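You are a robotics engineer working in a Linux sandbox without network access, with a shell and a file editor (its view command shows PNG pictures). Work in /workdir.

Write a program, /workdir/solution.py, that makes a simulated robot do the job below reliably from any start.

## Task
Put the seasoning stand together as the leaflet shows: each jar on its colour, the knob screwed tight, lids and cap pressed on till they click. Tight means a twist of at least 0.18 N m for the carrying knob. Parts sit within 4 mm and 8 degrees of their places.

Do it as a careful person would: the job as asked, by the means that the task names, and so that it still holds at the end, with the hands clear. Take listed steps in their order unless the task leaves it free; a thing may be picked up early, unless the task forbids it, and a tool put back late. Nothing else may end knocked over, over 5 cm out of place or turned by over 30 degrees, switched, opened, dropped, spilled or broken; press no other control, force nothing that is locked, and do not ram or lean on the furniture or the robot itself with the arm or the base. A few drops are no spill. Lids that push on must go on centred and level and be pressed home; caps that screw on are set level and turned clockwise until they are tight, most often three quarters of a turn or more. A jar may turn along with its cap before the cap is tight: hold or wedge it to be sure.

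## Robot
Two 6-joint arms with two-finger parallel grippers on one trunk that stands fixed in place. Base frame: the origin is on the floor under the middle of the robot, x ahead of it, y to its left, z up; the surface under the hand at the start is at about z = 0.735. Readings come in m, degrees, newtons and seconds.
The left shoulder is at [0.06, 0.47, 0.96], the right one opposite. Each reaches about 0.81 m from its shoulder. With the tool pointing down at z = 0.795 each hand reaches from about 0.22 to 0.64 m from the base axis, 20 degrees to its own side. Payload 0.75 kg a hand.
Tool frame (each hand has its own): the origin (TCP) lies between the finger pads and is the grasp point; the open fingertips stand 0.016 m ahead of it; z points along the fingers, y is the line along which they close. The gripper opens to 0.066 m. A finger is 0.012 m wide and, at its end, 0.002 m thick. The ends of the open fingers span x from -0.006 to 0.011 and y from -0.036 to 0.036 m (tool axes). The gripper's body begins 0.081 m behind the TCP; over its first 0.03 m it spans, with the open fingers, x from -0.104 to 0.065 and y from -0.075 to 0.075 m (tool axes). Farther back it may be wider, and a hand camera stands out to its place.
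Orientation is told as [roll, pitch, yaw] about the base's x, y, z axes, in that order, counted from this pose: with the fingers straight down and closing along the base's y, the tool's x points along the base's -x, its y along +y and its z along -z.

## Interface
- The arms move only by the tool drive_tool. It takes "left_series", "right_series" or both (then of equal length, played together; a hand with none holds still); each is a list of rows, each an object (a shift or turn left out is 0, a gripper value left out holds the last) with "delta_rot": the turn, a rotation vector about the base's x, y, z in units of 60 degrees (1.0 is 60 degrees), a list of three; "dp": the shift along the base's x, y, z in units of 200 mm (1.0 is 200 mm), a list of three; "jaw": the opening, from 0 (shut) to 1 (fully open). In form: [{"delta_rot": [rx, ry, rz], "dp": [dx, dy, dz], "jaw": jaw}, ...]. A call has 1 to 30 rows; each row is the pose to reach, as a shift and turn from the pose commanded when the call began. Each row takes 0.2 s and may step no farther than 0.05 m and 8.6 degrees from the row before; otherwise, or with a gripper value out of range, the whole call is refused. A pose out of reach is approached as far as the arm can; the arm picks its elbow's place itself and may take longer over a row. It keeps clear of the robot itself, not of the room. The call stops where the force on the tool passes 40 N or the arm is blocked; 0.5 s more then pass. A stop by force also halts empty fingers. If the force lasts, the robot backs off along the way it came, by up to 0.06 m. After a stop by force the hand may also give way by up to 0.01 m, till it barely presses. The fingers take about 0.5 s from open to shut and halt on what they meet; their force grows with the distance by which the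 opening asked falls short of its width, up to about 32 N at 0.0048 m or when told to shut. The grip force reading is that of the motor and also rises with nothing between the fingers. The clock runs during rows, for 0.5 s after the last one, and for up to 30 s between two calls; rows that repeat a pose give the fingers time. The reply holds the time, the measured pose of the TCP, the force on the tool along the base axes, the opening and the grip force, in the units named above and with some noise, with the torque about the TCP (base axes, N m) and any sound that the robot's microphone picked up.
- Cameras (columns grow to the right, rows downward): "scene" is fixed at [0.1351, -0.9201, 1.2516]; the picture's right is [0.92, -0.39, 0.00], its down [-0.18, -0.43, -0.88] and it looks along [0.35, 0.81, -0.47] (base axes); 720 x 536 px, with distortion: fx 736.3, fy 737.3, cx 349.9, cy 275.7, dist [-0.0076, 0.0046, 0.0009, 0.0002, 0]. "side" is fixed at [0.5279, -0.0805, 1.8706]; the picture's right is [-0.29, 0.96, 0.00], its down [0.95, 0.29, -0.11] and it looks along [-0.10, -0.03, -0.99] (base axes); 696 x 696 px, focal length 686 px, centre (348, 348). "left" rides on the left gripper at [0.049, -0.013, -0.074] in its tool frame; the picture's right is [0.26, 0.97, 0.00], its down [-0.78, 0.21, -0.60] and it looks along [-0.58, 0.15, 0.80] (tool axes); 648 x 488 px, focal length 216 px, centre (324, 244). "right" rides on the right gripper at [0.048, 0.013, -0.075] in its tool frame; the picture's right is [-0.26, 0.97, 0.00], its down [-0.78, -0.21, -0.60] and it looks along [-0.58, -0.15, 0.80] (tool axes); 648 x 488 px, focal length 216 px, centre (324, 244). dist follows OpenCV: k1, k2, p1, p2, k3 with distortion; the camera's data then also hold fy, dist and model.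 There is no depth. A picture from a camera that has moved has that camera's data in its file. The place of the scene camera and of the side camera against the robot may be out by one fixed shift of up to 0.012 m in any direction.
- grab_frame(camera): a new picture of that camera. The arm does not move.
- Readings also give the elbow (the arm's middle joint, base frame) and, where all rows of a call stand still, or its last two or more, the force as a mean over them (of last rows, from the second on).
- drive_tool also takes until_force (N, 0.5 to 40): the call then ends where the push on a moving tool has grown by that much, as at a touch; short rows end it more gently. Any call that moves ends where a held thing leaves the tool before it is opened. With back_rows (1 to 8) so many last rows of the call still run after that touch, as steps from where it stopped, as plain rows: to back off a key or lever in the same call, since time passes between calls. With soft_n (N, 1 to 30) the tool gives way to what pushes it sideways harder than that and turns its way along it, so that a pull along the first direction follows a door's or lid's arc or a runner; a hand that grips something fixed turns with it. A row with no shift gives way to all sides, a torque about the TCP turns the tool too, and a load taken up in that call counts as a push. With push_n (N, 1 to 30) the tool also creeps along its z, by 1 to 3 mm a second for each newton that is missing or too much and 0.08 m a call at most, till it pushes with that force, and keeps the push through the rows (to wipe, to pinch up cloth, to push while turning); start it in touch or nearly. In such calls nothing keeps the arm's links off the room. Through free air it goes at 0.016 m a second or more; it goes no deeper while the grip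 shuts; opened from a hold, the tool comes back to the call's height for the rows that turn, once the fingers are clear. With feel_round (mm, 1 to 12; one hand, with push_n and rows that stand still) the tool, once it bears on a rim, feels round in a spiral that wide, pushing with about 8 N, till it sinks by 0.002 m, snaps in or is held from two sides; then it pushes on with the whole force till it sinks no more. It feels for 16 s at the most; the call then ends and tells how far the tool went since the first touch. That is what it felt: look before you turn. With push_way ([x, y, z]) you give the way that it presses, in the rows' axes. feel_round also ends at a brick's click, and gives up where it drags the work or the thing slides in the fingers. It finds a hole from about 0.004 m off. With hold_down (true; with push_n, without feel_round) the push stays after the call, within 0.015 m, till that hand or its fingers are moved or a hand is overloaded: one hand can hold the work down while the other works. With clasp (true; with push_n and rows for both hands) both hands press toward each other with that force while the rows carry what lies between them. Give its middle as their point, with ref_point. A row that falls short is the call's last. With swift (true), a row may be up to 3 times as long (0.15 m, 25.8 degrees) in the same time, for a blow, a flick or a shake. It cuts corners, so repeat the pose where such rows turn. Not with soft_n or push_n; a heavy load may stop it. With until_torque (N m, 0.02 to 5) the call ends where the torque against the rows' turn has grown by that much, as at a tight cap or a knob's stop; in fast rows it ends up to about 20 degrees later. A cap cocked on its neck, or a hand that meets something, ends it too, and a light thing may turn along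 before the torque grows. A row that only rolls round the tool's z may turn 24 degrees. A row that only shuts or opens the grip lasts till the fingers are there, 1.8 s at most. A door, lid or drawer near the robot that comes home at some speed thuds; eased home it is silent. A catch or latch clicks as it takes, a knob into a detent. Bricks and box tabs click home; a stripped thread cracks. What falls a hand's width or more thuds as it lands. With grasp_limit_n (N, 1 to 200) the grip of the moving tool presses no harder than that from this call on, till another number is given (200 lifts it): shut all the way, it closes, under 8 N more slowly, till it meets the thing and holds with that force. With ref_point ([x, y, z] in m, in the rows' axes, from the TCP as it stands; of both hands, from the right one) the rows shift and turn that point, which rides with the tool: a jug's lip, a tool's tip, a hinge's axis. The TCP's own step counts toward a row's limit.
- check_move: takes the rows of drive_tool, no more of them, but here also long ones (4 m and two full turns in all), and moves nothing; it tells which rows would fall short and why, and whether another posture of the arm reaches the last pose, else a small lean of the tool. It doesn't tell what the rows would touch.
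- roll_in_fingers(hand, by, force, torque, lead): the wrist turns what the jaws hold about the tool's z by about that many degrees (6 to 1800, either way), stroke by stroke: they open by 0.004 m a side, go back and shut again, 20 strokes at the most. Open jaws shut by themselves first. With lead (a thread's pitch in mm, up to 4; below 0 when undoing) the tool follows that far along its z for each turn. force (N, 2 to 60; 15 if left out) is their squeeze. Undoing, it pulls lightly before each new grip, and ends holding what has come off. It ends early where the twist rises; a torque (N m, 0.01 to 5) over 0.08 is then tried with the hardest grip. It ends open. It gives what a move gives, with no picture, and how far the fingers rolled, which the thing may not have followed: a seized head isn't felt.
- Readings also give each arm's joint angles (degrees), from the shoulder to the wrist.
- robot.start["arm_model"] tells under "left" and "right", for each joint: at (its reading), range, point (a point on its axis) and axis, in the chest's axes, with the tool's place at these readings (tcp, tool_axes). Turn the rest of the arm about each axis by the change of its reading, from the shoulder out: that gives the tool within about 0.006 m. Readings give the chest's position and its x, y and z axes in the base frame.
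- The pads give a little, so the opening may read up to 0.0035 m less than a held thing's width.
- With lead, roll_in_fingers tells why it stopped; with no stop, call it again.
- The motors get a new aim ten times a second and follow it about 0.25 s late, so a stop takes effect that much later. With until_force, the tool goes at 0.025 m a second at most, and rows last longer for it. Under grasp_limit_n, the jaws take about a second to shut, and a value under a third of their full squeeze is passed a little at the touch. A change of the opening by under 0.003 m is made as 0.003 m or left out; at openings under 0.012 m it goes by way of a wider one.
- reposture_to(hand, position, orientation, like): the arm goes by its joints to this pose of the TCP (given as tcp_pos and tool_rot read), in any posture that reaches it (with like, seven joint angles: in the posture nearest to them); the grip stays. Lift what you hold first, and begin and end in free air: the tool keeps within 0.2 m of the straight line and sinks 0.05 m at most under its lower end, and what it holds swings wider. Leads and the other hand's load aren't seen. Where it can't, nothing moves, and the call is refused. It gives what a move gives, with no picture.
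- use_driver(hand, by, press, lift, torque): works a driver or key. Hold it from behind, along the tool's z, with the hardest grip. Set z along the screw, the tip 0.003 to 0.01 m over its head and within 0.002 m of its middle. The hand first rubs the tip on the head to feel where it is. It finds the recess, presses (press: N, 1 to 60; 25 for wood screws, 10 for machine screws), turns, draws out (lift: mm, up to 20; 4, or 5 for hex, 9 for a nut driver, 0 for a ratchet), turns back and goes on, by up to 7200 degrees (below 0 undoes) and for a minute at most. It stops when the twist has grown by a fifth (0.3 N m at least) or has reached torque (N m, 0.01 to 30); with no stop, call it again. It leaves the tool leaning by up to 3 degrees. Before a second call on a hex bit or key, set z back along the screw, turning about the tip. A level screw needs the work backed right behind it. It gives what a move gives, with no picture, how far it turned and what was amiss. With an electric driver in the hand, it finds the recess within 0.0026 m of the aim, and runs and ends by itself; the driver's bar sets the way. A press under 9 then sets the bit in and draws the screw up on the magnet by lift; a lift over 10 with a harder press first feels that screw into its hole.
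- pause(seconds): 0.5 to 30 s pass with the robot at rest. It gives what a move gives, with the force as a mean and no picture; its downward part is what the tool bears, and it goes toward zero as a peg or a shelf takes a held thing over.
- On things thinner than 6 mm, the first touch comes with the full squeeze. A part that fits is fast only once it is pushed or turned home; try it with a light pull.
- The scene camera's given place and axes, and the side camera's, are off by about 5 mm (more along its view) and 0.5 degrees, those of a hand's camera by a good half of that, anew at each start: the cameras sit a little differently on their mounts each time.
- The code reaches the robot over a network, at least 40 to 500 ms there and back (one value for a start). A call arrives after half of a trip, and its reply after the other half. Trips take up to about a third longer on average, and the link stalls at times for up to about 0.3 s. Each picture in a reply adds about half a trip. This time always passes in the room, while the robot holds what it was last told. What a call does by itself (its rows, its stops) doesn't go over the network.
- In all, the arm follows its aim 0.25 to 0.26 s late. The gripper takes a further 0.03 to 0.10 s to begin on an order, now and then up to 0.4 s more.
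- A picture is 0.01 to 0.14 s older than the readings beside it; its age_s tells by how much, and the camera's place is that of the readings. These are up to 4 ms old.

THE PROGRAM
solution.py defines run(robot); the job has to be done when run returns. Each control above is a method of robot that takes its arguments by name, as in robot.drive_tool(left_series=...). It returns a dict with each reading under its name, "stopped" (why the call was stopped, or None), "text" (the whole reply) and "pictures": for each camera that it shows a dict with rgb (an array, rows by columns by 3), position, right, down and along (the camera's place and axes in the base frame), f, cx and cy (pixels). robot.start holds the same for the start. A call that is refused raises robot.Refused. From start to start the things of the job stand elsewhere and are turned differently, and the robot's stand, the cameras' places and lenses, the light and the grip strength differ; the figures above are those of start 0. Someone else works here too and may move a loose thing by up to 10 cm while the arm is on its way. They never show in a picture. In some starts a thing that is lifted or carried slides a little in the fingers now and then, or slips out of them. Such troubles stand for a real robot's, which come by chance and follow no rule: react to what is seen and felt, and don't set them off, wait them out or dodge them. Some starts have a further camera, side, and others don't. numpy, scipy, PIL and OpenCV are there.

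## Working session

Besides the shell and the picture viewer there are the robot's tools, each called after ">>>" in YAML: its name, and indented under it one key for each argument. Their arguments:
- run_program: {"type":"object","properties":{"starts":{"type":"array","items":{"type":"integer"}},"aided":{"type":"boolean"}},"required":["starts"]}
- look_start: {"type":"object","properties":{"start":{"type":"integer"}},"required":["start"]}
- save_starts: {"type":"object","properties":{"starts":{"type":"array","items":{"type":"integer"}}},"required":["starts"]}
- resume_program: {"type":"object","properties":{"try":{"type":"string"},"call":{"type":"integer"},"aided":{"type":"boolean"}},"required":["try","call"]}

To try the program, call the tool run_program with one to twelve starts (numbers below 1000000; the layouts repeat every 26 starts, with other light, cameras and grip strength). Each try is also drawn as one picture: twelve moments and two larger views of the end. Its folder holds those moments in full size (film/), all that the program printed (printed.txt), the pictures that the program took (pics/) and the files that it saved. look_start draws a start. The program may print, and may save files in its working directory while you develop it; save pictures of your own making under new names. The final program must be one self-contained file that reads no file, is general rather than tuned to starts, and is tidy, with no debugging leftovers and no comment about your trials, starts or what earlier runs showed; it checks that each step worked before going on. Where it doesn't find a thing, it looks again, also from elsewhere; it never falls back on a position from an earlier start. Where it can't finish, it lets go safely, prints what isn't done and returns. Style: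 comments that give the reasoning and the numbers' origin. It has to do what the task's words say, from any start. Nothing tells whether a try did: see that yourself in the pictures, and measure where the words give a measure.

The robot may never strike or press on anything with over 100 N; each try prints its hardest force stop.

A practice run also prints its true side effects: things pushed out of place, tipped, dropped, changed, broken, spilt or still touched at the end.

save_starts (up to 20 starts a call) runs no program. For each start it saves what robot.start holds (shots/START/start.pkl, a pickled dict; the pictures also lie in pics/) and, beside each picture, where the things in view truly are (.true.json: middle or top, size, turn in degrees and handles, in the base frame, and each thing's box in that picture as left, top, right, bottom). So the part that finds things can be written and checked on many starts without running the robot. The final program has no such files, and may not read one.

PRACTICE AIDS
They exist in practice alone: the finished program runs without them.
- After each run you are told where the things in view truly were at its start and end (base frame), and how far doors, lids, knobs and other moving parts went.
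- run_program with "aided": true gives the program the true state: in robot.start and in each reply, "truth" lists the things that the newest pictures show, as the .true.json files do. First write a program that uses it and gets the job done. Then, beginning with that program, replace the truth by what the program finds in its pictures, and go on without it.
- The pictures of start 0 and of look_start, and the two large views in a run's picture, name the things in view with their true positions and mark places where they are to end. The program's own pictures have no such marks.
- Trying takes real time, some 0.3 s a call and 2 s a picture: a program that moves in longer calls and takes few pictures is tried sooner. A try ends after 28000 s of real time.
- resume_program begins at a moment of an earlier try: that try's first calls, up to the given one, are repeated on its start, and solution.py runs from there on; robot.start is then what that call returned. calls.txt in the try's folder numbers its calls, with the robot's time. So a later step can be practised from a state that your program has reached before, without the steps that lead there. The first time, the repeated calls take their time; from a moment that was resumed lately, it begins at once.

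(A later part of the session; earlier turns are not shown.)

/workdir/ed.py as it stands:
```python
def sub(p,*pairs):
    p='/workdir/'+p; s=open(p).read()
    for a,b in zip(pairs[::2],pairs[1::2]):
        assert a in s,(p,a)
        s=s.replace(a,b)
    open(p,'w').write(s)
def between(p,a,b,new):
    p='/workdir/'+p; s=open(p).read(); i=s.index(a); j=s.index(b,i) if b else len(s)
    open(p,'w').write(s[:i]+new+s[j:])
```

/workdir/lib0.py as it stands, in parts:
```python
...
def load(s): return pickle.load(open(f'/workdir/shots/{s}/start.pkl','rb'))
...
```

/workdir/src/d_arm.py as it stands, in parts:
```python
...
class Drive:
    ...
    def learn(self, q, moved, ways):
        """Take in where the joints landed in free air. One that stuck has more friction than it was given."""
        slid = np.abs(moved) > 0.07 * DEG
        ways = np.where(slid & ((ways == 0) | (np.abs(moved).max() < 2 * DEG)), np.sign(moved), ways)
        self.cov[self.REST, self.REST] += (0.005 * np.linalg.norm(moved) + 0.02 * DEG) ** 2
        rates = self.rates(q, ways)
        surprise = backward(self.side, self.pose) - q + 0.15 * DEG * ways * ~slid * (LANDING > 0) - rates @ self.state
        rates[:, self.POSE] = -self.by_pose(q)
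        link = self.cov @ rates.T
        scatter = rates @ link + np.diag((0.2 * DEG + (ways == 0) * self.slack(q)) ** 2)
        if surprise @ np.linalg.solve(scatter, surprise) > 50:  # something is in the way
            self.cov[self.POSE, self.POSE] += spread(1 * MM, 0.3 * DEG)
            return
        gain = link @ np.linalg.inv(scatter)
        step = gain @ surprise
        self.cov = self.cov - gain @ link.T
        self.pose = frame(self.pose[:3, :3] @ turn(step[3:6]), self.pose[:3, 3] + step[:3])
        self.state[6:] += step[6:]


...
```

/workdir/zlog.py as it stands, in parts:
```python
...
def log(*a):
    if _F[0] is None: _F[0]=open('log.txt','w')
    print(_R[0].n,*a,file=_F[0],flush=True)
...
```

```bash
cd /workdir && python - <<'E'
from ed import *
sub('src/d_arm.py','''        self.cov = self.cov - gain @ link.T
''','''        self.cov = self.cov - gain @ link.T
        self.cov = (self.cov + self.cov.T) / 2
''')
E
cat > ev.sh <<'E'
#!/bin/bash
# ev.sh RUN [to] : compact events
awk -v b=${2:-9999} -v a=${3:-0} '$1<=b && $1>=a' /workdir/runs/$1/log.txt | grep -E "^[0-9]+ (TAKE|RECOVER|EARLY [a-z]|  DONE|   STOP|   >|  press|LOCATE .* False|Trace)" | grep -v "heard: snap" | sed -E 's/ +/ /g; s/\. / /g; s/\.\]/]/g; s/\[ /[/g; s/ tilt \[0 0\]//; s/stopped in row //; s/\(the readings.*//; s/; the commanded.*//; s/ op [0-9]+//; s/ at\[0 0 / @/; s/\| base foot/|B/; s/approached as far as the arm can//; s/TRUE d/T/; s/ yaw -?[0-9]+\.0$//' | cut -c1-${W:-135}
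E
chmod +x ev.sh; for r in 14 6; do echo == $r; ./ev.sh 016_start$r 480; done
```

```text
== 14
37 EARLY lid 3 [290 -120 735]
37 TAKE lid 3(z1.0): right @20] pitch 28 q[34 58 55 1 39 6] cost 3.5 to [290 -120 735] z1.0
58 DONE lid 3 foot [-187.6 -110.7 -10.1] tilt [1.9 0.1] |B [0.5 0.9 0 ] yaw 0.0 T[2 6 -0] tilt 0
58 TAKE spacer(z1.0): right @19] pitch 14 q[36 32 104 3 26 7] cost 2.9 to [477 -10 766] z1.0
86 DONE spacer foot [0 0.4 19.3] tilt [0.6 0.2] |B [-0.4 -0 0 ] yaw -0.0 T[5 3 1] tilt 0
86 TAKE plate(z1.0): left at[-35 104 4] pitch 0 q[-11 44 79 2 56 -10] cost 2.1 to [477 -9 794] z1.0
109 DONE plate foot [0.7 0.6 49.6] tilt [-0 -0.1] yaw -0.1 |B [0.4 -0.2 0 ] yaw -0.0 T[4 2 -0] tilt 0
109 TAKE knob(z0.1): right @50] pitch -90 q[29 58 52 9 74 49] cost 10.4 to [335 -60 746] z0.1
126 DONE knob foot [-140.9 -50.9 0.8] tilt [-84.9 0.3] |B [0.7 0.1 0 ] yaw 0.0 T[4 2 0] tilt 84
126 TAKE knob(z0.1): right @79] pitch 40 q[82 41 103 -61 51 -49] cost 3.9 to [478 -7 805] z1.0
128 > right hand out of reach, : row 2 (row 2: the arm would meet the robot's body; short by 0.03 m and 3.0 degrees)
130 > right hand out of reach, : row 1 (row 1: the arm would meet the robot's body; short by 0.012 m and 1.0 degrees)
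132 > right hand out of reach, : row 1 (row 1: the arm would meet the robot's body; short by 0.013 m and 1.0 degrees)
134 > right hand out of reach, : row 1 (row 1: the arm would meet the robot's body; short by 0.011 m and 1.0 degrees)
137 RECOVER the fingers didn't close on the knob as they should ['knob']
146 TAKE knob(z0.0): right @79] pitch 70 q[46 28 116 21 50 31] cost 5.5 to [478 -7 805] z1.0
149 RECOVER the knob isn't seen where it was ['knob']
157 TAKE knob(z0.1): right @79] pitch 40 q[82 40 106 -63 49 -47] cost 4.0 to [478 -7 805] z1.0
158 > right hand out of reach, : row 22 (row 22: the arm would meet the robot's body; short by 0.006 m and 1.0 degrees)
160 > right hand out of reach, : row 1 (row 1: the arm would meet the robot's body; short by 0.012 m and 1.0 degrees)
162 > right hand out of reach, : row 1 (row 1: the arm would meet the robot's body; short by 0.011 m and 1.0 degrees)
164 > right hand out of reach, : row 1 (row 1: the arm would meet the robot's body; short by 0.009 m and 1.0 degrees)
167 RECOVER the fingers didn't close on the knob as they should ['knob']
176 TAKE knob(z-0.0): right @50] pitch 70 q[68 37 100 -30 37 -90] cost 9.9 to [478 -7 805] z1.0
180 RECOVER the lid 3 has been moved ['lid 3']
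188 TAKE knob(z0.1): right @79] pitch 40 q[81 41 103 -60 51 -48] cost 4.0 to [478 -7 805] z1.0
189 > right hand out of reach, : row 17 (row 17: the arm would meet the robot's body; short by 0.005 m and 4.0 degrees)
191 > right hand out of reach, : row 1 (row 1: the arm would meet the robot's body; short by 0.015 m and 5.0 degrees)
193 > right hand out of reach, : row 1 (row 1: the arm would meet the robot's body; short by 0.014 m and 4.0 degrees)
195 > right hand out of reach, : row 1 (row 1: the arm would meet the robot's body; short by 0.013 m and 3.0 degrees)
198 RECOVER the fingers didn't close on the knob as they should ['knob']
207 TAKE knob(z0.0): right @79] pitch -90 q[62 38 94 4 48 57] cost 9.7 to [335 0 752] z0.0
224 DONE knob foot [-141.5 7.6 1.3] tilt [-85 0.8] |B [0.5 0.1 0 ] yaw 0.0 T[4 3 -0] tilt 84
224 TAKE knob(z0.1): right @79] pitch 40 q[83 49 86 -54 57 -59] cost 3.8 to [479 -8 805] z1.0
226 > right hand out of reach, : row 1 (row 1: the arm would meet the robot's body; short by 0.028 m and 3.0 degrees)
228 > right hand out of reach, : row 1 (row 1: the arm would meet the robot's body; short by 0.013 m and 1.0 degrees)
230 > right hand out of reach, : row 1 (row 1: the arm would meet the robot's body; short by 0.014 m and 1.0 degrees)
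232 > right hand out of reach, : row 1 (row 1: the arm would meet the robot's body; short by 0.012 m and 1.0 degrees)
235 RECOVER the fingers didn't close on the knob as they should ['knob']
244 TAKE knob(z0.1): right @79] pitch 40 q[82 48 86 -51 56 -61] cost 3.7 to [479 -8 805] z1.0
246 > right hand out of reach, : row 30 (row 30: the arm would meet the robot's body; short by 0.017 m and 1.0 degrees)
248 > right hand out of reach, : row 1 (row 1: the arm would meet the robot's body; short by 0.014 m and 1.0 degrees)
250 > right hand out of reach, : row 1 (row 1: the arm would meet the robot's body; short by 0.013 m and 1.0 degrees)
252 > right hand out of reach, : row 1 (row 1: the arm would meet the robot's body; short by 0.013 m and 1.0 degrees)
255 RECOVER the fingers didn't close on the knob as they should ['knob']
264 TAKE knob(z-0.0): right @79] pitch 50 q[81 46 90 -52 50 -63] cost 8.4 to [479 -8 805] z1.0
267 > right hand out of reach, : row 1 (row 1: the arm would meet the robot's body; short by 0.022 m and 2.0 degrees)
269 > right hand out of reach, : row 1 (row 1: the arm would meet the robot's body; short by 0.012 m and 1.0 degrees)
271 > right hand out of reach, : row 1 (row 1: the arm would meet the robot's body; short by 0.013 m and 1.0 degrees)
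273 > right hand out of reach, : row 1 (row 1: the arm would meet the robot's body; short by 0.011 m and 1.0 degrees)
276 RECOVER the fingers didn't close on the knob as they should ['knob']
285 TAKE peanut jar(z1.0): right @58] pitch 35 q[38 36 93 -39 56 111] cost 4.0 to [514 49 758] z1.0
315 DONE peanut jar foot [34.9 56.5 9.9] tilt [0.4 -0.2] |B [0.7 -0.9 0 ] yaw 0.2 T[3 2 0] tilt 0
315 TAKE pickle jar(z1.0): right @58] pitch 14 q[15 33 91 1 43 16] cost 2.4 to [515 -64 758] z1.0
357 DONE pickle jar foot [35.4 -54.6 10 ] tilt [0.5 -0.4] |B [0.1 -0.1 0 ] yaw 0.0 T[3 1 0] tilt 0
357 TAKE chilli jar(z-0.0): right @65] pitch 42 q[75 35 123 -65 56 -47] cost 4.8 to [443 49 758] z1.0
358 > right hand out of reach, : row 25 (row 25: the arm would meet the robot's body; short by 0.013 m and 2.0 degrees)
360 > right hand out of reach, : row 1 (row 1: the arm would meet the robot's body; short by 0.012 m and 1.0 degrees)
362 > right hand out of reach, : row 1 (row 1: the arm would meet the robot's body; short by 0.012 m and 1.0 degrees)
364 > right hand out of reach, : row 1 (row 1: the arm would meet the robot's body; short by 0.01 m and 1.0 degrees)
367 RECOVER the fingers didn't close on the chilli jar as they should ['chilli jar']
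381 TAKE chilli jar(z0.0): right @65] pitch 42 q[75 34 124 -65 55 -48] cost 4.8 to [443 50 758] z1.0
382 > right hand out of reach, : row 18 (row 18: the arm would meet the robot's body; short by 0.004 m and 9.0 degrees)
384 > right hand out of reach, : row 1 (row 1: the arm would meet the robot's body; short by 0.01 m and 5.0 degrees)
386 > right hand out of reach, : row 1 (row 1: the arm would meet the robot's body; short by 0.011 m and 5.0 degrees)
388 > right hand out of reach, : row 1 (row 1: the arm would meet the robot's body; short by 0.009 m and 4.0 degrees)
391 RECOVER the fingers didn't close on the chilli jar as they should ['chilli jar']
405 TAKE chilli jar(z0.0): right @65] pitch 42 q[74 34 123 -63 55 -49] cost 4.8 to [443 50 758] z1.0
406 > right hand out of reach, : row 18 (row 18: the arm would meet the robot's body; short by 0.004 m and 8.0 degrees)
408 > right hand out of reach, : row 1 (row 1: the arm would meet the robot's body; short by 0.01 m and 5.0 degrees)
410 > right hand out of reach, : row 1 (row 1: the arm would meet the robot's body; short by 0.011 m and 5.0 degrees)
412 > right hand out of reach, : row 1 (row 1: the arm would meet the robot's body; short by 0.009 m and 4.0 degrees)
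415 RECOVER the fingers didn't close on the chilli jar as they should ['chilli jar']
429 TAKE chilli jar(z-0.0): right @65] pitch 42 q[75 35 124 -65 55 -47] cost 4.9 to [443 50 758] z1.0
430 > right hand out of reach, : row 17 (row 17: the arm would meet the robot's body; short by 0.002 m and 5.0 degrees)
432 > right hand out of reach, : row 1 (row 1: the arm would meet the robot's body; short by 0.008 m and 4.0 degrees)
434 > right hand out of reach, : row 1 (row 1: the arm would meet the robot's body; short by 0.01 m and 5.0 degrees)
436 > right hand out of reach, : row 1 (row 1: the arm would meet the robot's body; short by 0.009 m and 4.0 degrees)
439 RECOVER the fingers didn't close on the chilli jar as they should ['chilli jar']
453 TAKE chilli jar(z-0.0): right @65] pitch 42 q[75 35 124 -64 56 -47] cost 4.8 to [443 50 758] z1.0
454 > right hand out of reach, : row 17 (row 17: the arm would meet the robot's body; short by 0.002 m and 4.0 degrees)
456 > right hand out of reach, : row 1 (row 1: the arm would meet the robot's body; short by 0.008 m and 4.0 degrees)
458 > right hand out of reach, : row 1 (row 1: the arm would meet the robot's body; short by 0.01 m and 4.0 degrees)
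460 > right hand out of reach, : row 1 (row 1: the arm would meet the robot's body; short by 0.009 m and 4.0 degrees)
463 RECOVER the fingers didn't close on the chilli jar as they should ['chilli jar']
477 TAKE chilli jar(z0.0): right @65] pitch 42 q[75 34 124 -66 54 -48] cost 4.9 to [443 50 758] z1.0
478 > right hand out of reach, : row 17 (row 17: the arm would meet the robot's body; short by 0.002 m and 4.0 degrees)
480 > right hand out of reach, : row 1 (row 1: the arm would meet the robot's body; short by 0.009 m and 5.0 degrees)
== 6
30 LOCATE cap False
66 EARLY cap [290 -60 735]
66 TAKE cap(z1.0): right @13] pitch 35 q[36 64 46 12 34 -14] cost 6.5 to [290 -60 735] z1.0
84 DONE cap foot [-188.4 0.9 -10.2] tilt [0 0.2] |B [0.7 0.7 0 ] yaw 0.0 
84 TAKE spacer(z1.0): right @19] pitch 7 q[13 34 99 5 39 -3] cost 2.5 to [478 -56 766] z1.0
113 DONE spacer foot [-0.2 0.4 19.2] tilt [1.6 0.7] |B [-0.3 0.6 0 ] yaw -0.0 T[4 1 1] tilt 0
113 TAKE plate(z1.0): left at[-35 104 4] pitch 5 q[-16 43 81 1 50 -18] cost 2.2 to [478 -56 794] z1.0
137 DONE plate foot [0.4 0.2 49.7] tilt [0 -0] yaw -0.2 |B [0.3 -0.2 0 ] yaw -0.0 T[3 0 -0] tilt 0
137 TAKE knob(z0.1): right @50] pitch 80 q[26 50 67 2 65 -19] cost 7.5 to [479 -56 805] z1.0
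166 DONE knob foot [-2 1.2 60.1] tilt [1.4 -1 ] |B [0.3 0.2 0 ] yaw -0.1 T[5 0 1] tilt 0
278 STOP 13 (right hand): the torque grew by the amount asked
284 STOP 3 (right hand): the torque grew by the amount asked
287 TAKE peanut jar(z-0.0): right @58] pitch -70 q[57 21 129 -39 28 104] cost 7.9 to [315 145 761] z-0.0
302 DONE peanut jar foot [-237.9 97.1 14.6] tilt [-19.6 -70.4] |B [10.6 9.4 0 ] yaw -25.5 T[5 -2 0] tilt 90
302 TAKE peanut jar(z0.0): left @58] pitch 42 q[-78 51 83 39 79 37] cost 4.3 to [543 -8 758] z1.0
304 > left hand out of reach, : row 24 (row 24: the arm would meet the robot's body; short by 0.032 m and 2.0 degrees)
306 > left hand out of reach, : row 1 (row 1: the arm would meet the robot's body; short by 0.013 m and 1.0 degrees)
308 > left hand out of reach, : row 1 (row 1: the arm would meet the robot's body; short by 0.015 m and 1.0 degrees)
310 > left hand out of reach, : row 1 (row 1: the arm would meet the robot's body; short by 0.013 m and 1.0 degrees)
313 RECOVER the fingers didn't close on the peanut jar as they should ['peanut jar']
327 TAKE peanut jar(z-0.0): left @58] pitch 42 q[-78 51 83 39 79 37] cost 4.4 to [543 -8 758] z1.0
328 > left hand out of reach, : row 13 (row 13: the arm would meet the robot's body; short by 0.005 m and 7.0 degrees)
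330 > left hand out of reach, : row 1 (row 1: the arm would meet the robot's body; short by 0.009 m and 4.0 degrees)
332 > left hand out of reach, : row 1 (row 1: the arm would meet the robot's body; short by 0.011 m and 4.0 degrees)
334 > left hand out of reach, : row 1 (row 1: the arm would meet the robot's body; short by 0.009 m and 3.0 degrees)
337 RECOVER the fingers didn't close on the peanut jar as they should ['peanut jar']
351 TAKE peanut jar(z-0.0): left @58] pitch 42 q[-78 50 83 39 78 38] cost 4.3 to [543 -8 758] z1.0
352 > left hand out of reach, : row 13 (row 13: the arm would meet the robot's body; short by 0.004 m and 5.0 degrees)
354 > left hand out of reach, : row 1 (row 1: the arm would meet the robot's body; short by 0.011 m and 5.0 degrees)
356 > left hand out of reach, : row 1 (row 1: the arm would meet the robot's body; short by 0.01 m and 3.0 degrees)
358 > left hand out of reach, : row 1 (row 1: the arm would meet the robot's body; short by 0.009 m and 3.0 degrees)
361 RECOVER the fingers didn't close on the peanut jar as they should ['peanut jar']
375 TAKE peanut jar(z-0.0): left @58] pitch 42 q[-78 50 84 39 77 38] cost 4.3 to [543 -8 758] z1.0
376 > left hand out of reach, : row 13 (row 13: the arm would meet the robot's body; short by 0.004 m and 5.0 degrees)
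378 > left hand out of reach, : row 1 (row 1: the arm would meet the robot's body; short by 0.011 m and 4.0 degrees)
380 > left hand out of reach, : row 1 (row 1: the arm would meet the robot's body; short by 0.01 m and 3.0 degrees)
382 > left hand out of reach, : row 1 (row 1: the arm would meet the robot's body; short by 0.009 m and 3.0 degrees)
385 RECOVER the fingers didn't close on the peanut jar as they should ['peanut jar']
399 TAKE peanut jar(z0.0): left @58] pitch 42 q[-78 49 84 38 77 38] cost 4.2 to [543 -8 758] z1.0
400 > left hand out of reach, : row 14 (row 14: the arm would meet the robot's body; short by 0.006 m and 8.0 degrees)
402 > left hand out of reach, : row 1 (row 1: the arm would meet the robot's body; short by 0.011 m and 4.0 degrees)
404 > left hand out of reach, : row 1 (row 1: the arm would meet the robot's body; short by 0.011 m and 3.0 degrees)
406 > left hand out of reach, : row 1 (row 1: the arm would meet the robot's body; short by 0.009 m and 3.0 degrees)
409 RECOVER the fingers didn't close on the peanut jar as they should ['peanut jar']
423 TAKE peanut jar(z0.0): left @58] pitch 42 q[-78 49 85 38 77 38] cost 4.3 to [543 -8 758] z1.0
424 > left hand out of reach, : row 13 (row 13: the arm would meet the robot's body; short by 0.003 m and 3.0 degrees)
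426 > left hand out of reach, : row 1 (row 1: the arm would meet the robot's body; short by 0.011 m and 4.0 degrees)
428 > left hand out of reach, : row 1 (row 1: the arm would meet the robot's body; short by 0.01 m and 3.0 degrees)
430 > left hand out of reach, : row 1 (row 1: the arm would meet the robot's body; short by 0.009 m and 3.0 degrees)
433 RECOVER the fingers didn't close on the peanut jar as they should ['peanut jar']
447 TAKE peanut jar(z-0.0): left @58] pitch 42 q[-78 51 82 39 80 37] cost 4.4 to [543 -8 758] z1.0
448 > left hand out of reach, : row 13 (row 13: the arm would meet the robot's body; short by 0.005 m and 7.0 degrees)
450 > left hand out of reach, : row 1 (row 1: the arm would meet the robot's body; short by 0.009 m and 4.0 degrees)
452 > left hand out of reach, : row 1 (row 1: the arm would meet the robot's body; short by 0.013 m and 4.0 degrees)
454 > left hand out of reach, : row 1 (row 1: the arm would meet the robot's body; short by 0.009 m and 3.0 degrees)
457 RECOVER the fingers didn't close on the peanut jar as they should ['peanut jar']
471 TAKE peanut jar(z0.0): left @58] pitch 42 q[-78 50 84 39 77 38] cost 4.3 to [543 -8 758] z1.0
472 > left hand out of reach, : row 13 (row 13: the arm would meet the robot's body; short by 0.003 m and 4.0 degrees)
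474 > left hand out of reach, : row 1 (row 1: the arm would meet the robot's body; short by 0.011 m and 4.0 degrees)
476 > left hand out of reach, : row 1 (row 1: the arm would meet the robot's body; short by 0.011 m and 3.0 degrees)
478 > left hand out of reach, : row 1 (row 1: the arm would meet the robot's body; short by 0.009 m and 3.0 degrees)
```

```bash
cd /workdir && for r in "0 620" "2 420" "3 430" "13 400"; do set -- $r; echo == $1; ./ev.sh 016_start$1 $2 | awk '/out of reach/{if(p)next; p=1; print; next} {p=0; print}'; done
```

```text
== 0
30 EARLY lid 3 [335 -180 735]
30 TAKE lid 3(z1.0): right @20] pitch 21 q[31 59 51 3 51 1] cost 3.2 to [335 -180 735] z1.0
46 DONE lid 3 foot [-150.6 -122.5 -12.7] tilt [-0.1 1.2] |B [0.2 0.8 0 ] yaw 0.1 T[-7 2 2] tilt 0
46 EARLY cap [290 -60 735]
46 TAKE cap(z1.0): right @13] pitch 35 q[35 65 46 -5 35 10] cost 6.5 to [290 -60 735] z1.0
62 DONE cap foot [-198 0.1 -9.6] tilt [0.3 0.3] |B [0.4 0.9 0 ] yaw 0.1 
62 TAKE spacer(z0.0): right @19] pitch 66 q[41 25 129 -63 15 -86] cost 8.6 to [487 -58 766] z1.0
104 DONE spacer foot [-0.2 -0.4 19.2] tilt [-1.3 0.5] |B [0.2 1.8 0 ] yaw 0.0 T[-6 1 1] tilt 0
104 TAKE plate(z1.0): left at[-35 104 4] pitch 10 q[-15 42 82 2 48 -19] cost 2.3 to [488 -57 794] z1.0
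125 DONE plate foot [-0.6 0.1 49.4] tilt [-0.1 -0 ] yaw -0.0 |B [0.1 0.4 0 ] yaw 0.1 T[-6 2 0] tilt 0
125 TAKE knob(z1.0): right @79] pitch 20 q[28 29 97 -4 36 19] cost 2.2 to [488 -58 805] z1.0
134 STOP 4 (right hand): the held thing left the tool
134 RECOVER the knob slipped out of the fingers ['knob']
144 TAKE knob(z1.0): right @79] pitch 20 q[26 29 96 6 36 -6] cost 2.2 to [487 -57 805] z1.0
172 DONE knob foot [0.1 -0.5 59.7] tilt [0.6 0.6] |B [-0.2 0.5 0 ] yaw 0.2 T[-6 2 1] tilt 0
276 STOP 3 (right hand): the torque grew by the amount asked
281 STOP 3 (right hand): the torque grew by the amount asked
284 TAKE peanut jar(z1.0): right @58] pitch 7 q[18 35 88 3 51 3] cost 4.8 to [335 -0 735] z1.0
286 RECOVER the peanut jar isn't seen where it was ['peanut jar']
294 TAKE peanut jar(z1.0): right @58] pitch 7 q[9 43 72 2 57 -5] cost 4.9 to [335 -0 735] z1.0
309 DONE peanut jar foot [-149.4 54.7 -9.8] tilt [0.7 0.3] |B [-1.6 6.9 0 ] yaw 2.8 T[-6 -1 -0] tilt 0
309 TAKE peanut jar(z1.0): left @58] pitch 28 q[-59 35 96 -5 24 3] cost 2.9 to [519 9 758] z1.0
320 STOP 6 (left hand): the held thing left the tool
320 RECOVER the peanut jar slipped out of the fingers ['peanut jar']
332 TAKE pickle jar(z1.0): right @58] pitch 14 q[7 27 103 -1 37 10] cost 2.4 to [523 -103 758] z1.0
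368 DONE pickle jar foot [35.7 -54.5 9.4] tilt [-0.1 -0.4] |B [-2.2 6.4 0 ] yaw 2.7 T[-5 -1 1] tilt 0
368 TAKE chilli jar(z1.0): right @58] pitch 21 q[24 15 126 -9 20 20] cost 3.0 to [448 5 758] z1.0
426 DONE chilli jar foot [-35.8 54.9 9.6] tilt [0.1 0.2] |B [-0.1 7 0 ] yaw 2.7 T[-6 -1 0] tilt 0
426 TAKE sugar jar(z1.0): right @58] pitch 0 q[-1 16 121 2 43 -0] cost 2.0 to [455 -106 758] z1.0
461 DONE sugar jar foot [-33 -54.3 9.6] tilt [-2.9 -1.3] |B [-1.9 7 0 ] yaw 2.7 T[-6 1 0] tilt 0
461 TAKE lid 3(z1.0): left @19] pitch 42 q[-68 63 54 13 24 -21] cost 5.1 to [525 6 809] z1.0
482 press False [-3.1 2.4 -18.4] F [-2 0 -5]
486 press False [-2.8 2.6 -16.1] F [1 0 -5]
490 press False [-2.9 3.9 -18.9] F [0 0 -4]
495 RECOVER the lid 3 isn't seen where it was ['lid 3']
505 LOCATE lid 3 False
535 TAKE lid 4(z1.0): right @20] pitch 21 q[-1 46 76 4 37 -1] cost 4.3 to [510 14 823] z1.0
616 press False [-2.1 -0.2 -22.8] F [0 0 -4]
== 2
37 EARLY lid 3 [290 60 735]
37 TAKE lid 3(z1.0): right @20] pitch 35 q[44 65 44 -25 40 43] cost 4.6 to [290 60 735] z1.0
53 DONE lid 3 foot [-188.9 18.2 -9.7] tilt [0.1 -0 ] |B [0.3 1 0 ] yaw 0.0 T[2 1 -1] tilt 0
53 TAKE spacer(z1.0): right @19] pitch 28 q[57 33 111 -55 29 103] cost 4.0 to [480 41 766] z1.0
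76 DONE spacer foot [-0.5 0.4 19.4] tilt [-0.2 -0.9] |B [-0.2 0.4 0 ] yaw -0.0 T[3 2 1] tilt 0
76 TAKE plate(z1.0): left at[-35 104 4] pitch 0 q[-4 44 79 -1 58 -5] cost 2.0 to [480 42 794] z1.0
114 DONE plate foot [-0.5 0.1 49.5] tilt [-0 -0] yaw -0.1 |B [-0 -0.1 0 ] yaw -0.0 T[1 3 0] tilt 0
114 TAKE knob(z1.0): right @79] pitch 30 q[38 34 89 -7 28 13] cost 2.8 to [480 41 805] z1.0
144 DONE knob foot [0.4 0.2 59.8] tilt [0.2 0.3] |B [-0.3 0.4 0 ] yaw -0.0 T[2 2 1] tilt 0
281 STOP 3 (left hand): the torque grew by the amount asked
287 STOP 3 (left hand): the torque grew by the amount asked
290 TAKE peanut jar(z1.0): right @58] pitch 7 q[29 46 66 -1 59 -0] cost 4.6 to [290 -60 735] z1.0
306 DONE peanut jar foot [-187.9 -133.6 -9.5] tilt [0.3 0.7] |B [15.4 1.5 0 ] yaw -8.4 T[1 1 -0] tilt 0
306 TAKE peanut jar(z1.0): left @58] pitch 21 q[-66 42 79 2 38 -10] cost 2.7 to [540 92 758] z1.0
339 DONE peanut jar foot [34.2 55.8 9.8] tilt [-0.8 -0.4] |B [14.1 1.6 0 ] yaw -8.4 T[2 2 0] tilt 0
339 TAKE pickle jar(z1.0): right @58] pitch 21 q[17 28 103 -2 26 3] cost 3.0 to [521 -17 758] z1.0
377 DONE pickle jar foot [35.4 -56.1 9.9] tilt [0.5 -0.1] |B [14.2 2.4 0 ] yaw -8.4 T[2 0 0] tilt 0
377 TAKE chilli jar(z1.0): right @58] pitch 7 q[38 28 100 -6 46 -4] cost 4.0 to [335 0 735] z1.0
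397 DONE chilli jar foot [-153.9 -66.4 -10.4] tilt [0.7 0.5] |B [15.1 2.3 0 ] yaw -8.4 T[0 1 0] tilt 0
397 TAKE chilli jar(z1.0): left @58] pitch 7 q[-58 44 73 -2 57 1] cost 2.1 to [471 104 758] z1.0
== 3
30 TAKE spacer(z1.0): right @19] pitch 7 q[19 40 86 1 45 -3] cost 2.5 to [478 -62 766] z1.0
59 DONE spacer foot [0.2 0.4 19.4] tilt [0.7 -0.4] |B [-0.1 0.5 0 ] yaw -0.0 T[5 5 1] tilt 0
59 TAKE plate(z1.0): left at[-35 104 4] pitch 5 q[-16 43 79 1 52 -22] cost 2.3 to [478 -61 794] z1.0
103 DONE plate foot [0.5 -0.4 49.8] tilt [0 -0] yaw -0.5 |B [-0.3 1.5 0 ] yaw -0.0 T[3 5 -0] tilt 0
103 TAKE knob(z0.1): right @50] pitch 80 q[25 57 53 2 74 3] cost 7.6 to [478 -59 805] z1.0
132 DONE knob foot [-1 0.6 60.5] tilt [0.8 -0.7] |B [-0.8 1.3 0 ] yaw 0.0 T[-1 1 0] tilt 0
255 STOP 3 (right hand): the torque grew by the amount asked
262 STOP 3 (right hand): the torque grew by the amount asked
265 TAKE peanut jar(z1.0): right @65] pitch -21 q[40 36 89 6 75 0] cost 4.0 to [509 8 758] z1.0
328 DONE peanut jar foot [35.6 56.7 11.3] tilt [1.7 1 ] |B [-13.5 -0.1 0 ] yaw 7.1 T[1 -2 6] tilt 8
328 TAKE pickle jar(z1.0): right @58] pitch 14 q[9 27 103 -2 35 5] cost 2.4 to [509 -105 758] z1.0
370 DONE pickle jar foot [34.1 -56.3 9.3] tilt [0.2 -0.5] |B [-13.9 0.2 0 ] yaw 7.2 T[2 -2 1] tilt 0
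370 TAKE chilli jar(z1.0): right @58] pitch 14 q[27 23 109 1 33 -10] cost 2.6 to [425 -3 758] z1.0
414 DONE chilli jar foot [-34.4 55.6 9.8] tilt [0.5 -0.3] |B [-13.9 -0 0 ] yaw 7.1 T[1 -1 0] tilt 0
414 TAKE sugar jar(z1.0): right @58] pitch 0 q[1 22 110 1 45 -5] cost 2.0 to [440 -114 758] z1.0
== 13
30 EARLY lid 2 [290 -240 735]
30 TAKE lid 2(z1.0): right @20] pitch -35 q[27 61 51 -19 40 -136] cost 4.0 to [290 -240 735] z1.0
53 DONE lid 2 foot [-247.5 -126.4 -11.3] tilt [1.4 -1.4] |B [0.2 0.4 0 ] yaw 0.1 T[-5 7 1] tilt 0
53 EARLY pot [335 -180 735]
53 TAKE pot(z1.0): right @55] pitch 50 q[34 65 44 -5 23 13] cost 5.5 to [335 -180 735] z1.0
75 DONE pot foot [-203.2 -66.3 -9.2] tilt [0.2 -0.1] |B [0.5 0.4 0 ] yaw 0.0 T[-5 8 -0] tilt 0
75 EARLY cap [290 -60 735]
75 TAKE cap(z1.0): right @12] pitch -35 q[31 61 52 -13 35 -150] cost 6.7 to [290 -60 735] z1.0
87 > right hand out of reach, : row 19 (row 19: the arm would meet the robot's body; short by 0.026 m and 1.0 degrees)
93 RECOVER the cap isn't seen where it was ['cap']
102 LOCATE cap False
132 LOCATE cap False
132 TAKE spacer(z1.0): right @19] pitch 7 q[28 26 118 5 30 -0] cost 2.6 to [536 -112 766] z1.0
166 DONE spacer foot [-0 0.8 19.6] tilt [-0.3 -0.3] |B [-1 -0.5 0 ] yaw -0.0 T[-4 5 0] tilt 0
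166 TAKE plate(z1.0): left at[-35 104 4] pitch 25 q[-22 46 79 17 34 -34] cost 9.3 to [535 -111 794] z1.0
189 DONE plate foot [-0 0.7 49.5] tilt [0.1 -0.1] yaw -0.1 |B [-0.1 -1.5 0 ] yaw 0.0 T[-4 4 -0] tilt 0
189 TAKE knob(z0.1): right @50] pitch -70 q[18 44 80 4 41 9] cost 5.8 to [535 -112 805] z1.0
211 DONE knob foot [-0.1 0.2 60.8] tilt [0.3 0 ] |B [-0.9 -0.7 0 ] yaw -0.0 T[-3 3 0] tilt 0
347 STOP 28 (right hand): the torque grew by the amount asked
361 STOP 3 (right hand): the torque grew by the amount asked
365 STOP 3 (right hand): the torque grew by the amount asked
368 TAKE peanut jar(z1.0): right @58] pitch 0 q[9 45 67 7 68 -20] cost 8.5 to [290 0 735] z1.0
384 DONE peanut jar foot [-278 45.9 -9.3] tilt [0.6 -0.8] |B [19.2 9.7 0 ] yaw -12.6 T[-4 2 -1] tilt 0
384 TAKE peanut jar(z1.0): left @58] pitch 54 q[-82 52 75 57 75 -123] cost 6.5 to [601 -51 758] z1.0
388 > left hand out of reach, : row 1 (row 1: the arm would meet the robot's body; short by 0.005 m and 0.0 degrees)
395 RECOVER the fingers didn't close on the peanut jar as they should ['peanut jar']
```

```bash
cd /workdir && for r in 6 13 3 2; do echo == $r; grep -E "stroke" runs/016_start$r/log.txt | sed -E 's/ +/ /g; s/ tilt \[0. 0.\]//; s/knob foot//; s/base foot//; s/stroke //' | tail -22 | cut -c1-110; done; python - <<'E'
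import pickle,numpy as np
for r,nm in ((3,'peanut'),(1,'chilli')):
    L=pickle.load(open('runs/016_start%d/log.pkl'%r,'rb')); last=None
    for n,k,kw,o in L:
        for t in o.get('truth') or []:
            if nm in t['name'] and (290<n<800 if r==3 else 600<n<1200):
                s=(tuple((np.array(t['centre'])*1000).round()),t['tilt'])
                if s!=last: print(r,n,[int(x) for x in s[0]],s[1],end=' ; ')
                last=s
    print()
E
```

```text
== 6
175 False went 130  [-0.2 0.2 59.7] tilt [ 0.3 -0.3] | yaw -0.3 |  [-0.5 0.9 0. ] yaw 0.1
181 False went 129  [-0.1 0.1 59.1] tilt [ 0.3 -0.2] | yaw -0.2 |  [-1. -0.1 0. ] yaw -6.9
189 False went 130  [ 0. 0.1 58.7] tilt [ 0.2 -0.1] | yaw -0.4 |  [-0.6 -0.6 0. ] yaw -7.1
194 False went 129  [ 0.1 0.1 58.4] tilt [ 0.2 -0.1] | yaw -0.5 |  [ 1.5 -0.1 0. ] yaw -13.6
199 False went 129  [ 0.1 0.1 58.1] tilt [ 0.2 -0.1] | yaw -0.6 |  [ 1.4 -0.2 0. ] yaw -14.1
204 False went 130  [ 0.1 0.1 57.7] tilt [ 0.2 -0.1] | yaw -0.6 |  [ 1.1 -0.3 0. ] yaw -13.9
209 False went 130  [ 0.1 0.1 57.3] tilt [ 0.2 -0.1] | yaw -0.6 |  [ 1.8 -0.6 0. ] yaw -14.9
216 False went 129  [ 0.2 0.1 57. ] tilt [ 0.2 -0.1] | yaw -0.7 |  [-0.5 -2. 0. ] yaw -21.0
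222 False went 130  [ 0.2 0.1 56.4] tilt [ 0.2 -0. ] | yaw -0.9 |  [-0.1 -2. 0. ] yaw -20.8
231 False went 129  [ 0.2 0.2 56.2] tilt [ 0.2 -0.1] | yaw -0.9 |  [ 1.5 -0.4 0. ] yaw -21.0
240 False went 130  [ 0.2 0.2 55.8] tilt [ 0.2 -0. ] | yaw -0.9 |  [2.1 0.2 0. ] yaw -21.1
247 False went 129  [ 0.2 0.2 55.4] tilt [0.3 0. ] | yaw -0.9 |  [3. 1.8 0. ] yaw -21.4
256 False went 130  [ 0.1 0.2 55.2] tilt [ 0.3 -0. ] | yaw -1.0 |  [5.7 3. 0. ] yaw -23.5
262 False went 129  [ 0.2 0.2 54.6] tilt [0.3 0. ] | yaw -0.9 |  [7.2 5.4 0. ] yaw -24.0
268 False went 129  [ 0.2 0.2 54.3] tilt [0.4 0.1] | yaw -0.9 |  [7.9 6.5 0. ] yaw -24.3
274 False went 130  [ 0.2 0.2 53.9] tilt [0.4 0. ] | yaw -0.9 |  [9. 8.3 0. ] yaw -25.0
280 True went 123  [ 0.2 0.2 53.6] tilt [0.3 0. ] | yaw -1.2 |  [10.1 9.9 0. ] yaw -25.5
286 True went 6  [ 0.2 -0.1 53.9] tilt [0.1 0.1] | yaw -1.3 |  [9.4 9.9 0. ] yaw -25.5
== 13
227 False went 109  [-0.1 0.2 60. ] tilt [ 0.1 -0.1] | yaw -0.2 |  [-2.3 -0.4 0. ] yaw 0.3
235 False went 109  [-0.2 0.2 59.8] tilt [ 0. -0.1] | yaw -0.1 |  [-2.2 -0.5 0. ] yaw 0.2
242 False went 109  [-0.2 0.3 59.6] tilt [ 0. -0.1] | yaw -0.1 |  [-1.9 -0. 0. ] yaw -0.0
248 False went 109  [-0.1 0.2 58.9] tilt [-0. -0.] | yaw -0.1 |  [-2.1 -0. 0. ] yaw -0.1
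256 False went 109  [-0.1 0.1 58.6] tilt [-0.1 -0. ] | yaw -0.1 |  [-1.7 0.4 0. ] yaw -0.1
263 False went 109  [-0.1 0.1 58.4] tilt [-0. 0.] | yaw -0.0 |  [-0.8 1. 0. ] yaw -0.6
271 False went 109  [-0.1 0.2 58.3] tilt [-0. -0.] | yaw -0.0 |  [-0.8 1.1 0. ] yaw -0.6
279 False went 110  [-0.1 0.1 57.8] tilt [-0. -0.] | yaw 0.0 |  [-0.9 1.3 0. ] yaw -0.7
287 False went 110  [-0.1 0.1 57.4] tilt [ 0. -0.] | yaw 0.1 |  [-1.2 1.3 0. ] yaw -0.6
292 False went 110  [-0. 0.2 57.3] tilt [-0. -0.] | yaw 0.1 |  [0.7 2.9 0. ] yaw -1.0
297 False went 110  [-0.1 0.2 57.1] tilt [-0. -0.] | yaw 0.1 |  [1.9 4. 0. ] yaw -1.1
302 False went 109  [-0.1 0.2 56.7] tilt [-0. -0.] | yaw 0.1 |  [2. 4.1 0. ] yaw -1.0
307 False went 110  [-0. 0.2 56.3] tilt [-0. -0.] | yaw 0.1 |  [1.8 4.1 0. ] yaw -0.8
313 False went 109  [-0. 0.1 55.9] tilt [-0. -0.] | yaw 0.1 |  [2.7 4.8 0. ] yaw -1.0
320 False went 109  [-0. 0.2 55.6] tilt [ 0. -0.] | yaw 0.1 |  [4.1 5.3 0. ] yaw -0.9
327 False went 110  [ 0. 0.1 55.1] tilt [ 0. -0.] | yaw 0.1 |  [7. 6.4 0. ] yaw -1.2
334 False went 110  [ 0.1 0.1 54.7] tilt [ 0.1 -0.1] | yaw 0.0 |  [7.8 7. 0. ] yaw -1.3
341 False went 110  [ 0.1 0.1 54.3] tilt [ 0.1 -0.1] | yaw 0.0 |  [10.5 8. 0. ] yaw -1.7
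349 True went 78  [ 0.1 0.1 54.2] tilt [ 0.1 -0.1] | yaw -0.4 |  [13.9 8.7 0. ] yaw -3.7
356 False went 109  [ 0.2 0.1 53.8] tilt [ 0.2 -0. ] | yaw -0.7 |  [19.8 11. 0. ] yaw -14.1
363 True went 0  [ 0.1 -0.2 54. ] tilt [0.1 0.2] | yaw -0.7 |  [18.9 10. 0. ] yaw -12.9
367 True went 2  [ 0.1 -0.5 54.2] tilt [0.1 0.3] | yaw -0.7 |  [18.5 10.4 0. ] yaw -12.7
== 3
141 False went 119  [ 0. 0.1 60.1] tilt [ 0.1 -0.2] | yaw -0.5 |  [-4.5 1.2 0. ] yaw 1.3
149 False went 119  [-0. 0.1 59.7] tilt [ 0.1 -0.1] | yaw -0.7 |  [-5.4 0.7 0. ] yaw 1.8
157 False went 119  [-0. 0.1 59.3] tilt [ 0.1 -0.1] | yaw -0.7 |  [-5.3 1. 0. ] yaw 1.8
163 False went 119  [ 0. 0. 58.7] tilt [ 0.2 -0.1] | yaw -0.8 |  [-7.7 -1. 0. ] yaw 3.1
169 False went 120  [ 0. 0. 58.4] tilt [ 0.2 -0.1] | yaw -0.8 |  [-8.3 -0.8 0. ] yaw 3.3
174 False went 119  [ 0. 0.1 58.1] tilt [ 0.2 -0.1] | yaw -0.9 |  [-8.2 -0.8 0. ] yaw 3.4
179 False went 119  [ 0. 0. 57.7] tilt [ 0.2 -0. ] | yaw -0.9 |  [-7.8 -0.3 0. ] yaw 3.2
184 False went 119  [ 0. 0. 57.4] tilt [ 0.2 -0.1] | yaw -0.9 |  [-8.3 -1. 0. ] yaw 3.6
189 False went 119  [ 0.1 0. 57. ] tilt [ 0.1 -0.1] | yaw -0.9 |  [-7.4 -0.6 0. ] yaw 3.3
194 False went 120  [-0. 0.1 56.8] tilt [ 0.2 -0.1] | yaw -0.9 |  [-7.6 -0.9 0. ] yaw 3.4
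200 False went 119  [-0. 0.1 56.5] tilt [ 0.2 -0.1] | yaw -1.0 |  [-8.8 -0.3 0. ] yaw 3.8
209 False went 120  [-0.1 0.2 56.3] tilt [ 0.2 -0.1] | yaw -1.0 |  [-8.5 0.4 0. ] yaw 3.7
218 False went 119  [-0.1 0.2 55.9] tilt [ 0.2 -0.1] | yaw -0.9 |  [-7. 2. 0.] yaw 3.4
224 False went 119  [-0. 0.1 55.5] tilt [ 0.2 -0.1] | yaw -0.9 |  [-5.4 3. 0. ] yaw 2.8
230 False went 119  [ 0.1 0.1 54.9] tilt [ 0.2 -0.1] | yaw -0.9 |  [-3.6 5. 0. ] yaw 2.4
236 False went 119  [ 0.1 0.1 54.6] tilt [ 0.2 -0.1] | yaw -0.9 |  [-2.9 6. 0. ] yaw 2.2
242 False went 119  [ 0.1 0.1 54.3] tilt [ 0.3 -0.1] | yaw -1.0 |  [-2. 6.6 0. ] yaw 2.1
249 False went 119  [ 0.1 0.1 53.8] tilt [ 0.3 -0.2] | yaw -1.3 |  [-1.3 7.5 0. ] yaw 1.8
257 True went 1  [ 0.1 0.1 54. ] tilt [ 0.2 -0.1] | yaw -1.4 |  [-0.7 5.9 0. ] yaw 3.0
264 True went 1  [-0. -0.3 54. ] tilt [0.2 0. ] | yaw -1.4 |  [-3.9 3.3 0. ] yaw 4.3
== 2
155 False went 110  [ 0.2 -0.1 59.8] tilt [-0. -0.] | yaw -0.2 |  [-0.2 0.8 0. ] yaw -0.1
162 False went 109  [ 0.1 -0.1 59.4] tilt [-0. -0.] | yaw -0.2 |  [-2. 2.7 0. ] yaw 0.3
170 False went 110  [ 0. -0.2 59.1] | yaw -0.2 |  [-0.6 2.4 0. ] tilt [0. 0.] yaw -0.0
177 False went 109  [ 0. -0.2 58.8] tilt [-0. -0.] | yaw -0.2 |  [-1. 3. 0.] yaw -0.1
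184 False went 109  [ 0. -0.1 58.4] tilt [-0. 0.] | yaw -0.2 |  [-0.4 3.7 0. ] yaw -0.7
190 False went 109  [-0. -0.1 58.1] tilt [-0. -0.] | yaw -0.4 |  [-0.4 3.9 0. ] yaw -3.0
197 False went 109  [-0. -0.1 57.8] tilt [-0. -0.] | yaw -0.3 |  [1.3 4.8 0. ] yaw -4.0
202 False went 109  [-0. -0.2 57.4] tilt [-0. 0.] | yaw -0.3 |  [2.8 5.9 0. ] yaw -4.9
207 False went 109  [-0. -0.2 57.1] tilt [-0.1 0. ] | yaw -0.3 |  [4.8 5.9 0. ] yaw -6.0
212 False went 109  [-0. -0.2 56.9] tilt [-0.1 0. ] | yaw -0.3 |  [6.3 5.8 0. ] yaw -6.7
217 False went 109  [-0.1 -0.3 56.6] tilt [-0.1 -0. ] | yaw -0.2 |  [6.5 5.5 0. ] yaw -6.9
223 False went 109  [-0.1 -0.2 56.3] tilt [-0.1 -0. ] | yaw -0.2 |  [5.6 6. 0. ] yaw -6.8
230 False went 109  [-0.1 -0.2 56. ] tilt [-0.1 0. ] | yaw -0.2 |  [6.5 5.6 0. ] yaw -7.1
237 False went 109  [-0.1 -0.3 55.7] tilt [-0.1 0. ] | yaw -0.2 |  [7.2 5.3 0. ] yaw -7.5
245 False went 109  [-0.1 -0.3 55.4] tilt [-0.1 -0. ] | yaw -0.2 |  [9. 5.1 0. ] yaw -7.8
251 False went 109  [-0.1 -0.2 55.1] tilt [-0.1 -0. ] | yaw -0.2 |  [9.2 4.7 0. ] yaw -7.8
257 False went 109  [-0.1 -0.3 54.8] tilt [-0.1 -0. ] | yaw -0.2 |  [11. 3.8 0. ] yaw -8.2
263 False went 109  [-0.1 -0.2 54.5] tilt [-0.1 0. ] | yaw -0.2 |  [13.7 3.3 0. ] yaw -9.2
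269 False went 109  [-0.1 -0.2 54.2] tilt [-0.1 0. ] | yaw -0.2 |  [15.1 2.6 0. ] yaw -9.6
275 False went 108  [-0. -0.2 54. ] tilt [-0.1 -0. ] | yaw -0.6 |  [17.1 1.3 0. ] yaw -10.3
283 True went 0  [-0.1 -0.2 54.1] tilt [0. 0.1] | yaw -0.6 |  [15.9 0.3 0. ] yaw -9.6
289 True went 1  [-0.2 -0.3 54.1] tilt [0.1 0.2] | yaw -0.6 |  [15. 1. 0.] yaw -8.5
3 291 [512, 3, 841] 4 ; 3 293 [511, 2, 828] 4 ; 3 294 [511, 2, 829] 4 ; 3 295 [510, 2, 808] 4 ; 3 296 [510, 2, 806] 4 ; 3 297 [509, 2, 805] 5 ; 3 299 [509, 1, 801] 5 ; 3 300 [508, 2, 804] 5 ; 3 301 [508, 3, 812] 5 ; 3 303 [507, 2, 804] 5 ; 3 304 [507, 2, 802] 5 ; 3 305 [506, 1, 802] 5 ; 3 306 [506, 1, 803] 5 ; 3 307 [505, 3, 799] 6 ; 3 310 [503, 1, 803] 7 ; 3 311 [503, 3, 806] 7 ; 3 312 [502, 5, 797] 7 ; 3 313 [502, 4, 803] 7 ; 3 315 [502, 3, 803] 7 ; 3 316 [501, 2, 800] 7 ; 3 317 [500, 2, 805] 7 ; 3 319 [500, 4, 811] 7 ; 3 320 [499, 3, 804] 8 ; 3 321 [499, 3, 808] 8 ; 3 323 [497, 5, 797] 9 ; 3 325 [498, 5, 797] 8 ; 3 378 [498, 5, 797] 9 ; 3 458 [498, 5, 797] 10 ; 3 463 [497, 4, 790] 0 ; 3 483 [497, 3, 790] 0 ; 3 485 [496, 3, 790] 0 ; 3 603 [497, 3, 790] 0 ; 3 604 [497, 3, 790] 1 ; 3 605 [497, 3, 790] 0 ; 3 608 [496, 4, 790] 0 ; 3 613 [496, 5, 790] 0 ; 3 645 [498, 3, 791] 2 ; 3 646 [497, 3, 790] 0 ; 3 687 [496, 4, 790] 0 ; 3 708 [497, 3, 790] 0 ; 3 709 [496, 4, 790] 0 ; 3 711 [496, 5, 790] 1 ; 3 714 [496, 5, 791] 2 ; 3 715 [496, 3, 790] 0 ; 3 726 [496, 5, 812] 0 ; 3 727 [495, 5, 812] 0 ; 3 728 [495, 6, 817] 4 ; 3 730 [495, 6, 808] 8 ; 3 731 [496, 5, 801] 8 ; 3 732 [496, 2, 801] 9 ; 3 734 [482, 21, 802] 26 ; 3 735 [474, 31, 798] 27 ; 3 736 [474, 31, 799] 16 ; 3 738 [472, 32, 798] 19 ; 3 739 [290, 237, 776] 20 ; 3 740 [287, 239, 803] 19 ; 3 741 [293, 232, 771] 1 ; 3 742 [290, 237, 805] 2 ; 3 743 [289, 242, 771] 4 ; 3 744 [287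, 244, 770] 0 ; 3 747 [291, 239, 773] 8 ; 3 748 [284, 243, 770] 0 ; 3 749 [289, 238, 773] 10 ; 3 750 [283, 245, 770] 0 ; 3 751 [286, 241, 773] 8 ; 3 752 [281, 247, 770] 0 ; 3 755 [285, 243, 773] 9 ; 3 756 [281, 247, 770] 0 ; 3 757 [282, 236, 775] 17 ; 3 758 [282, 248, 770] 0 ; 3 759 [275, 260, 770] 0 ; 3 761 [273, 263, 770] 0 ; 3 767 [271, 263, 770] 0 ; 3 778 [270, 264, 770] 0 ; 3 780 [268, 265, 770] 0 ; 3 783 [268, 267, 770] 0 ; 
1 601 [457, 13, 806] 6 ; 1 602 [457, 14, 806] 6 ; 1 603 [457, 13, 805] 6 ; 1 604 [457, 12, 805] 6 ; 1 606 [458, 14, 800] 6 ; 1 608 [457, 14, 809] 6 ; 1 609 [457, 14, 807] 6 ; 1 611 [456, 13, 804] 6 ; 1 613 [457, 15, 804] 6 ; 1 614 [456, 13, 802] 6 ; 1 618 [457, 13, 801] 6 ; 1 620 [456, 13, 802] 6 ; 1 621 [457, 13, 802] 6 ; 1 622 [456, 13, 799] 6 ; 1 623 [455, 12, 807] 6 ; 1 625 [455, 12, 805] 6 ; 1 626 [454, 12, 804] 6 ; 1 627 [454, 11, 804] 6 ; 1 630 [457, 15, 801] 6 ; 1 632 [456, 13, 805] 6 ; 1 633 [455, 14, 807] 6 ; 1 634 [455, 12, 807] 6 ; 1 637 [454, 12, 806] 6 ; 1 638 [454, 11, 806] 6 ; 1 639 [454, 12, 804] 6 ; 1 641 [454, 11, 800] 6 ; 1 643 [454, 12, 806] 6 ; 1 645 [454, 11, 803] 6 ; 1 648 [454, 14, 803] 6 ; 1 649 [454, 11, 803] 6 ; 1 653 [453, 11, 798] 6 ; 1 654 [453, 11, 797] 6 ; 1 929 [452, 11, 797] 6 ; 1 938 [451, 10, 797] 6 ; 1 943 [450, 10, 797] 6 ; 1 952 [450, 10, 797] 5 ; 1 954 [449, 10, 797] 5 ; 
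```

```bash
cd /workdir && ls runs/016_start1/pics | head -5; ls runs/016_start1/pics | wc -l; grep -E "held|TAKE .* jar" runs/016_start{0,2,7}/log.txt | grep -A1 "jar" | grep held | cut -c1-100 | head -20; sed -n 650,656p runs/016_start1/calls.txt | cut -c1-150
```

```text
000_left.json
000_left.png
000_right.json
000_right.png
000_scene.json
988
runs/016_start0/log.txt:303   held foot [ 9.2 -0.3 66. ] axis [ -6.9   0.2 -83.1] 0.049
runs/016_start0/log.txt:319   held foot [30.2  0.1 60.3] axis [-27.8  -0.1 -62.2] 0.0488
runs/016_start0/log.txt:342   held foot [17.4 -0.4 65.6] axis [-14.1   0.3 -75.9] 0.0488
runs/016_start0/log.txt:378   held foot [24.8  0.2 63. ] axis [-21.5  -0.3 -68.5] 0.0491
runs/016_start0/log.txt:436   held foot [ 4.2  1.1 66.1] axis [ -0.4  -1.3 -88.6] 0.0488
runs/016_start2/log.txt:300   held foot [10.  -0.8 65.2] axis [ -7.3   0.8 -82.7] 0.049
runs/016_start2/log.txt:316   held foot [24.3  0.2 62.9] axis [-20.7  -0.1 -69.3] 0.049
runs/016_start2/log.txt:349   held foot [26.1 -0.4 62.7] axis [-21.1   0.5 -68.9] 0.049
runs/016_start2/log.txt:390   held foot [ 6.2 -0.1 68.3] axis [ -3.   -1.3 -86.7] 0.049
runs/016_start2/log.txt:407   held foot [ 9.4  0.2 66.1] axis [ -4.6   0.  -85.4] 0.049
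runs/016_start2/log.txt:491   held foot [-47.4  -0.1  35.3] axis [ 62.    0.1 -28. ] 0.049
runs/016_start7/log.txt:250   held foot [17.2 -0.6 64.6] axis [-14.    0.5 -76. ] 0.0491
runs/016_start7/log.txt:266   held foot [10.4  0.1 65.9] axis [ -6.4   0.1 -83.6] 0.0488
runs/016_start7/log.txt:352   held foot [43.3  0.5 51.6] axis [-42.   -0.5 -48. ] 0.0486
runs/016_start7/log.txt:382   held foot [ 9.9 -0.  66.1] axis [ -6.8   0.1 -83.2] 0.0484
runs/016_start7/log.txt:399   held foot [ 2.9 -0.2 68. ] axis [  0.2   0.2 -89.7] 0.0488
runs/016_start7/log.txt:428   held foot [30.9 -0.9 59.5] axis [-28.7   0.8 -61.3] 0.0488
650 1020.1 s grab_frame
651 1021.2 s drive_tool
652 1021.4 s grab_frame
653 1023.0 s drive_tool
654 1024.1 s drive_tool
655 1024.3 s grab_frame
656 1025.4 s drive_tool
```

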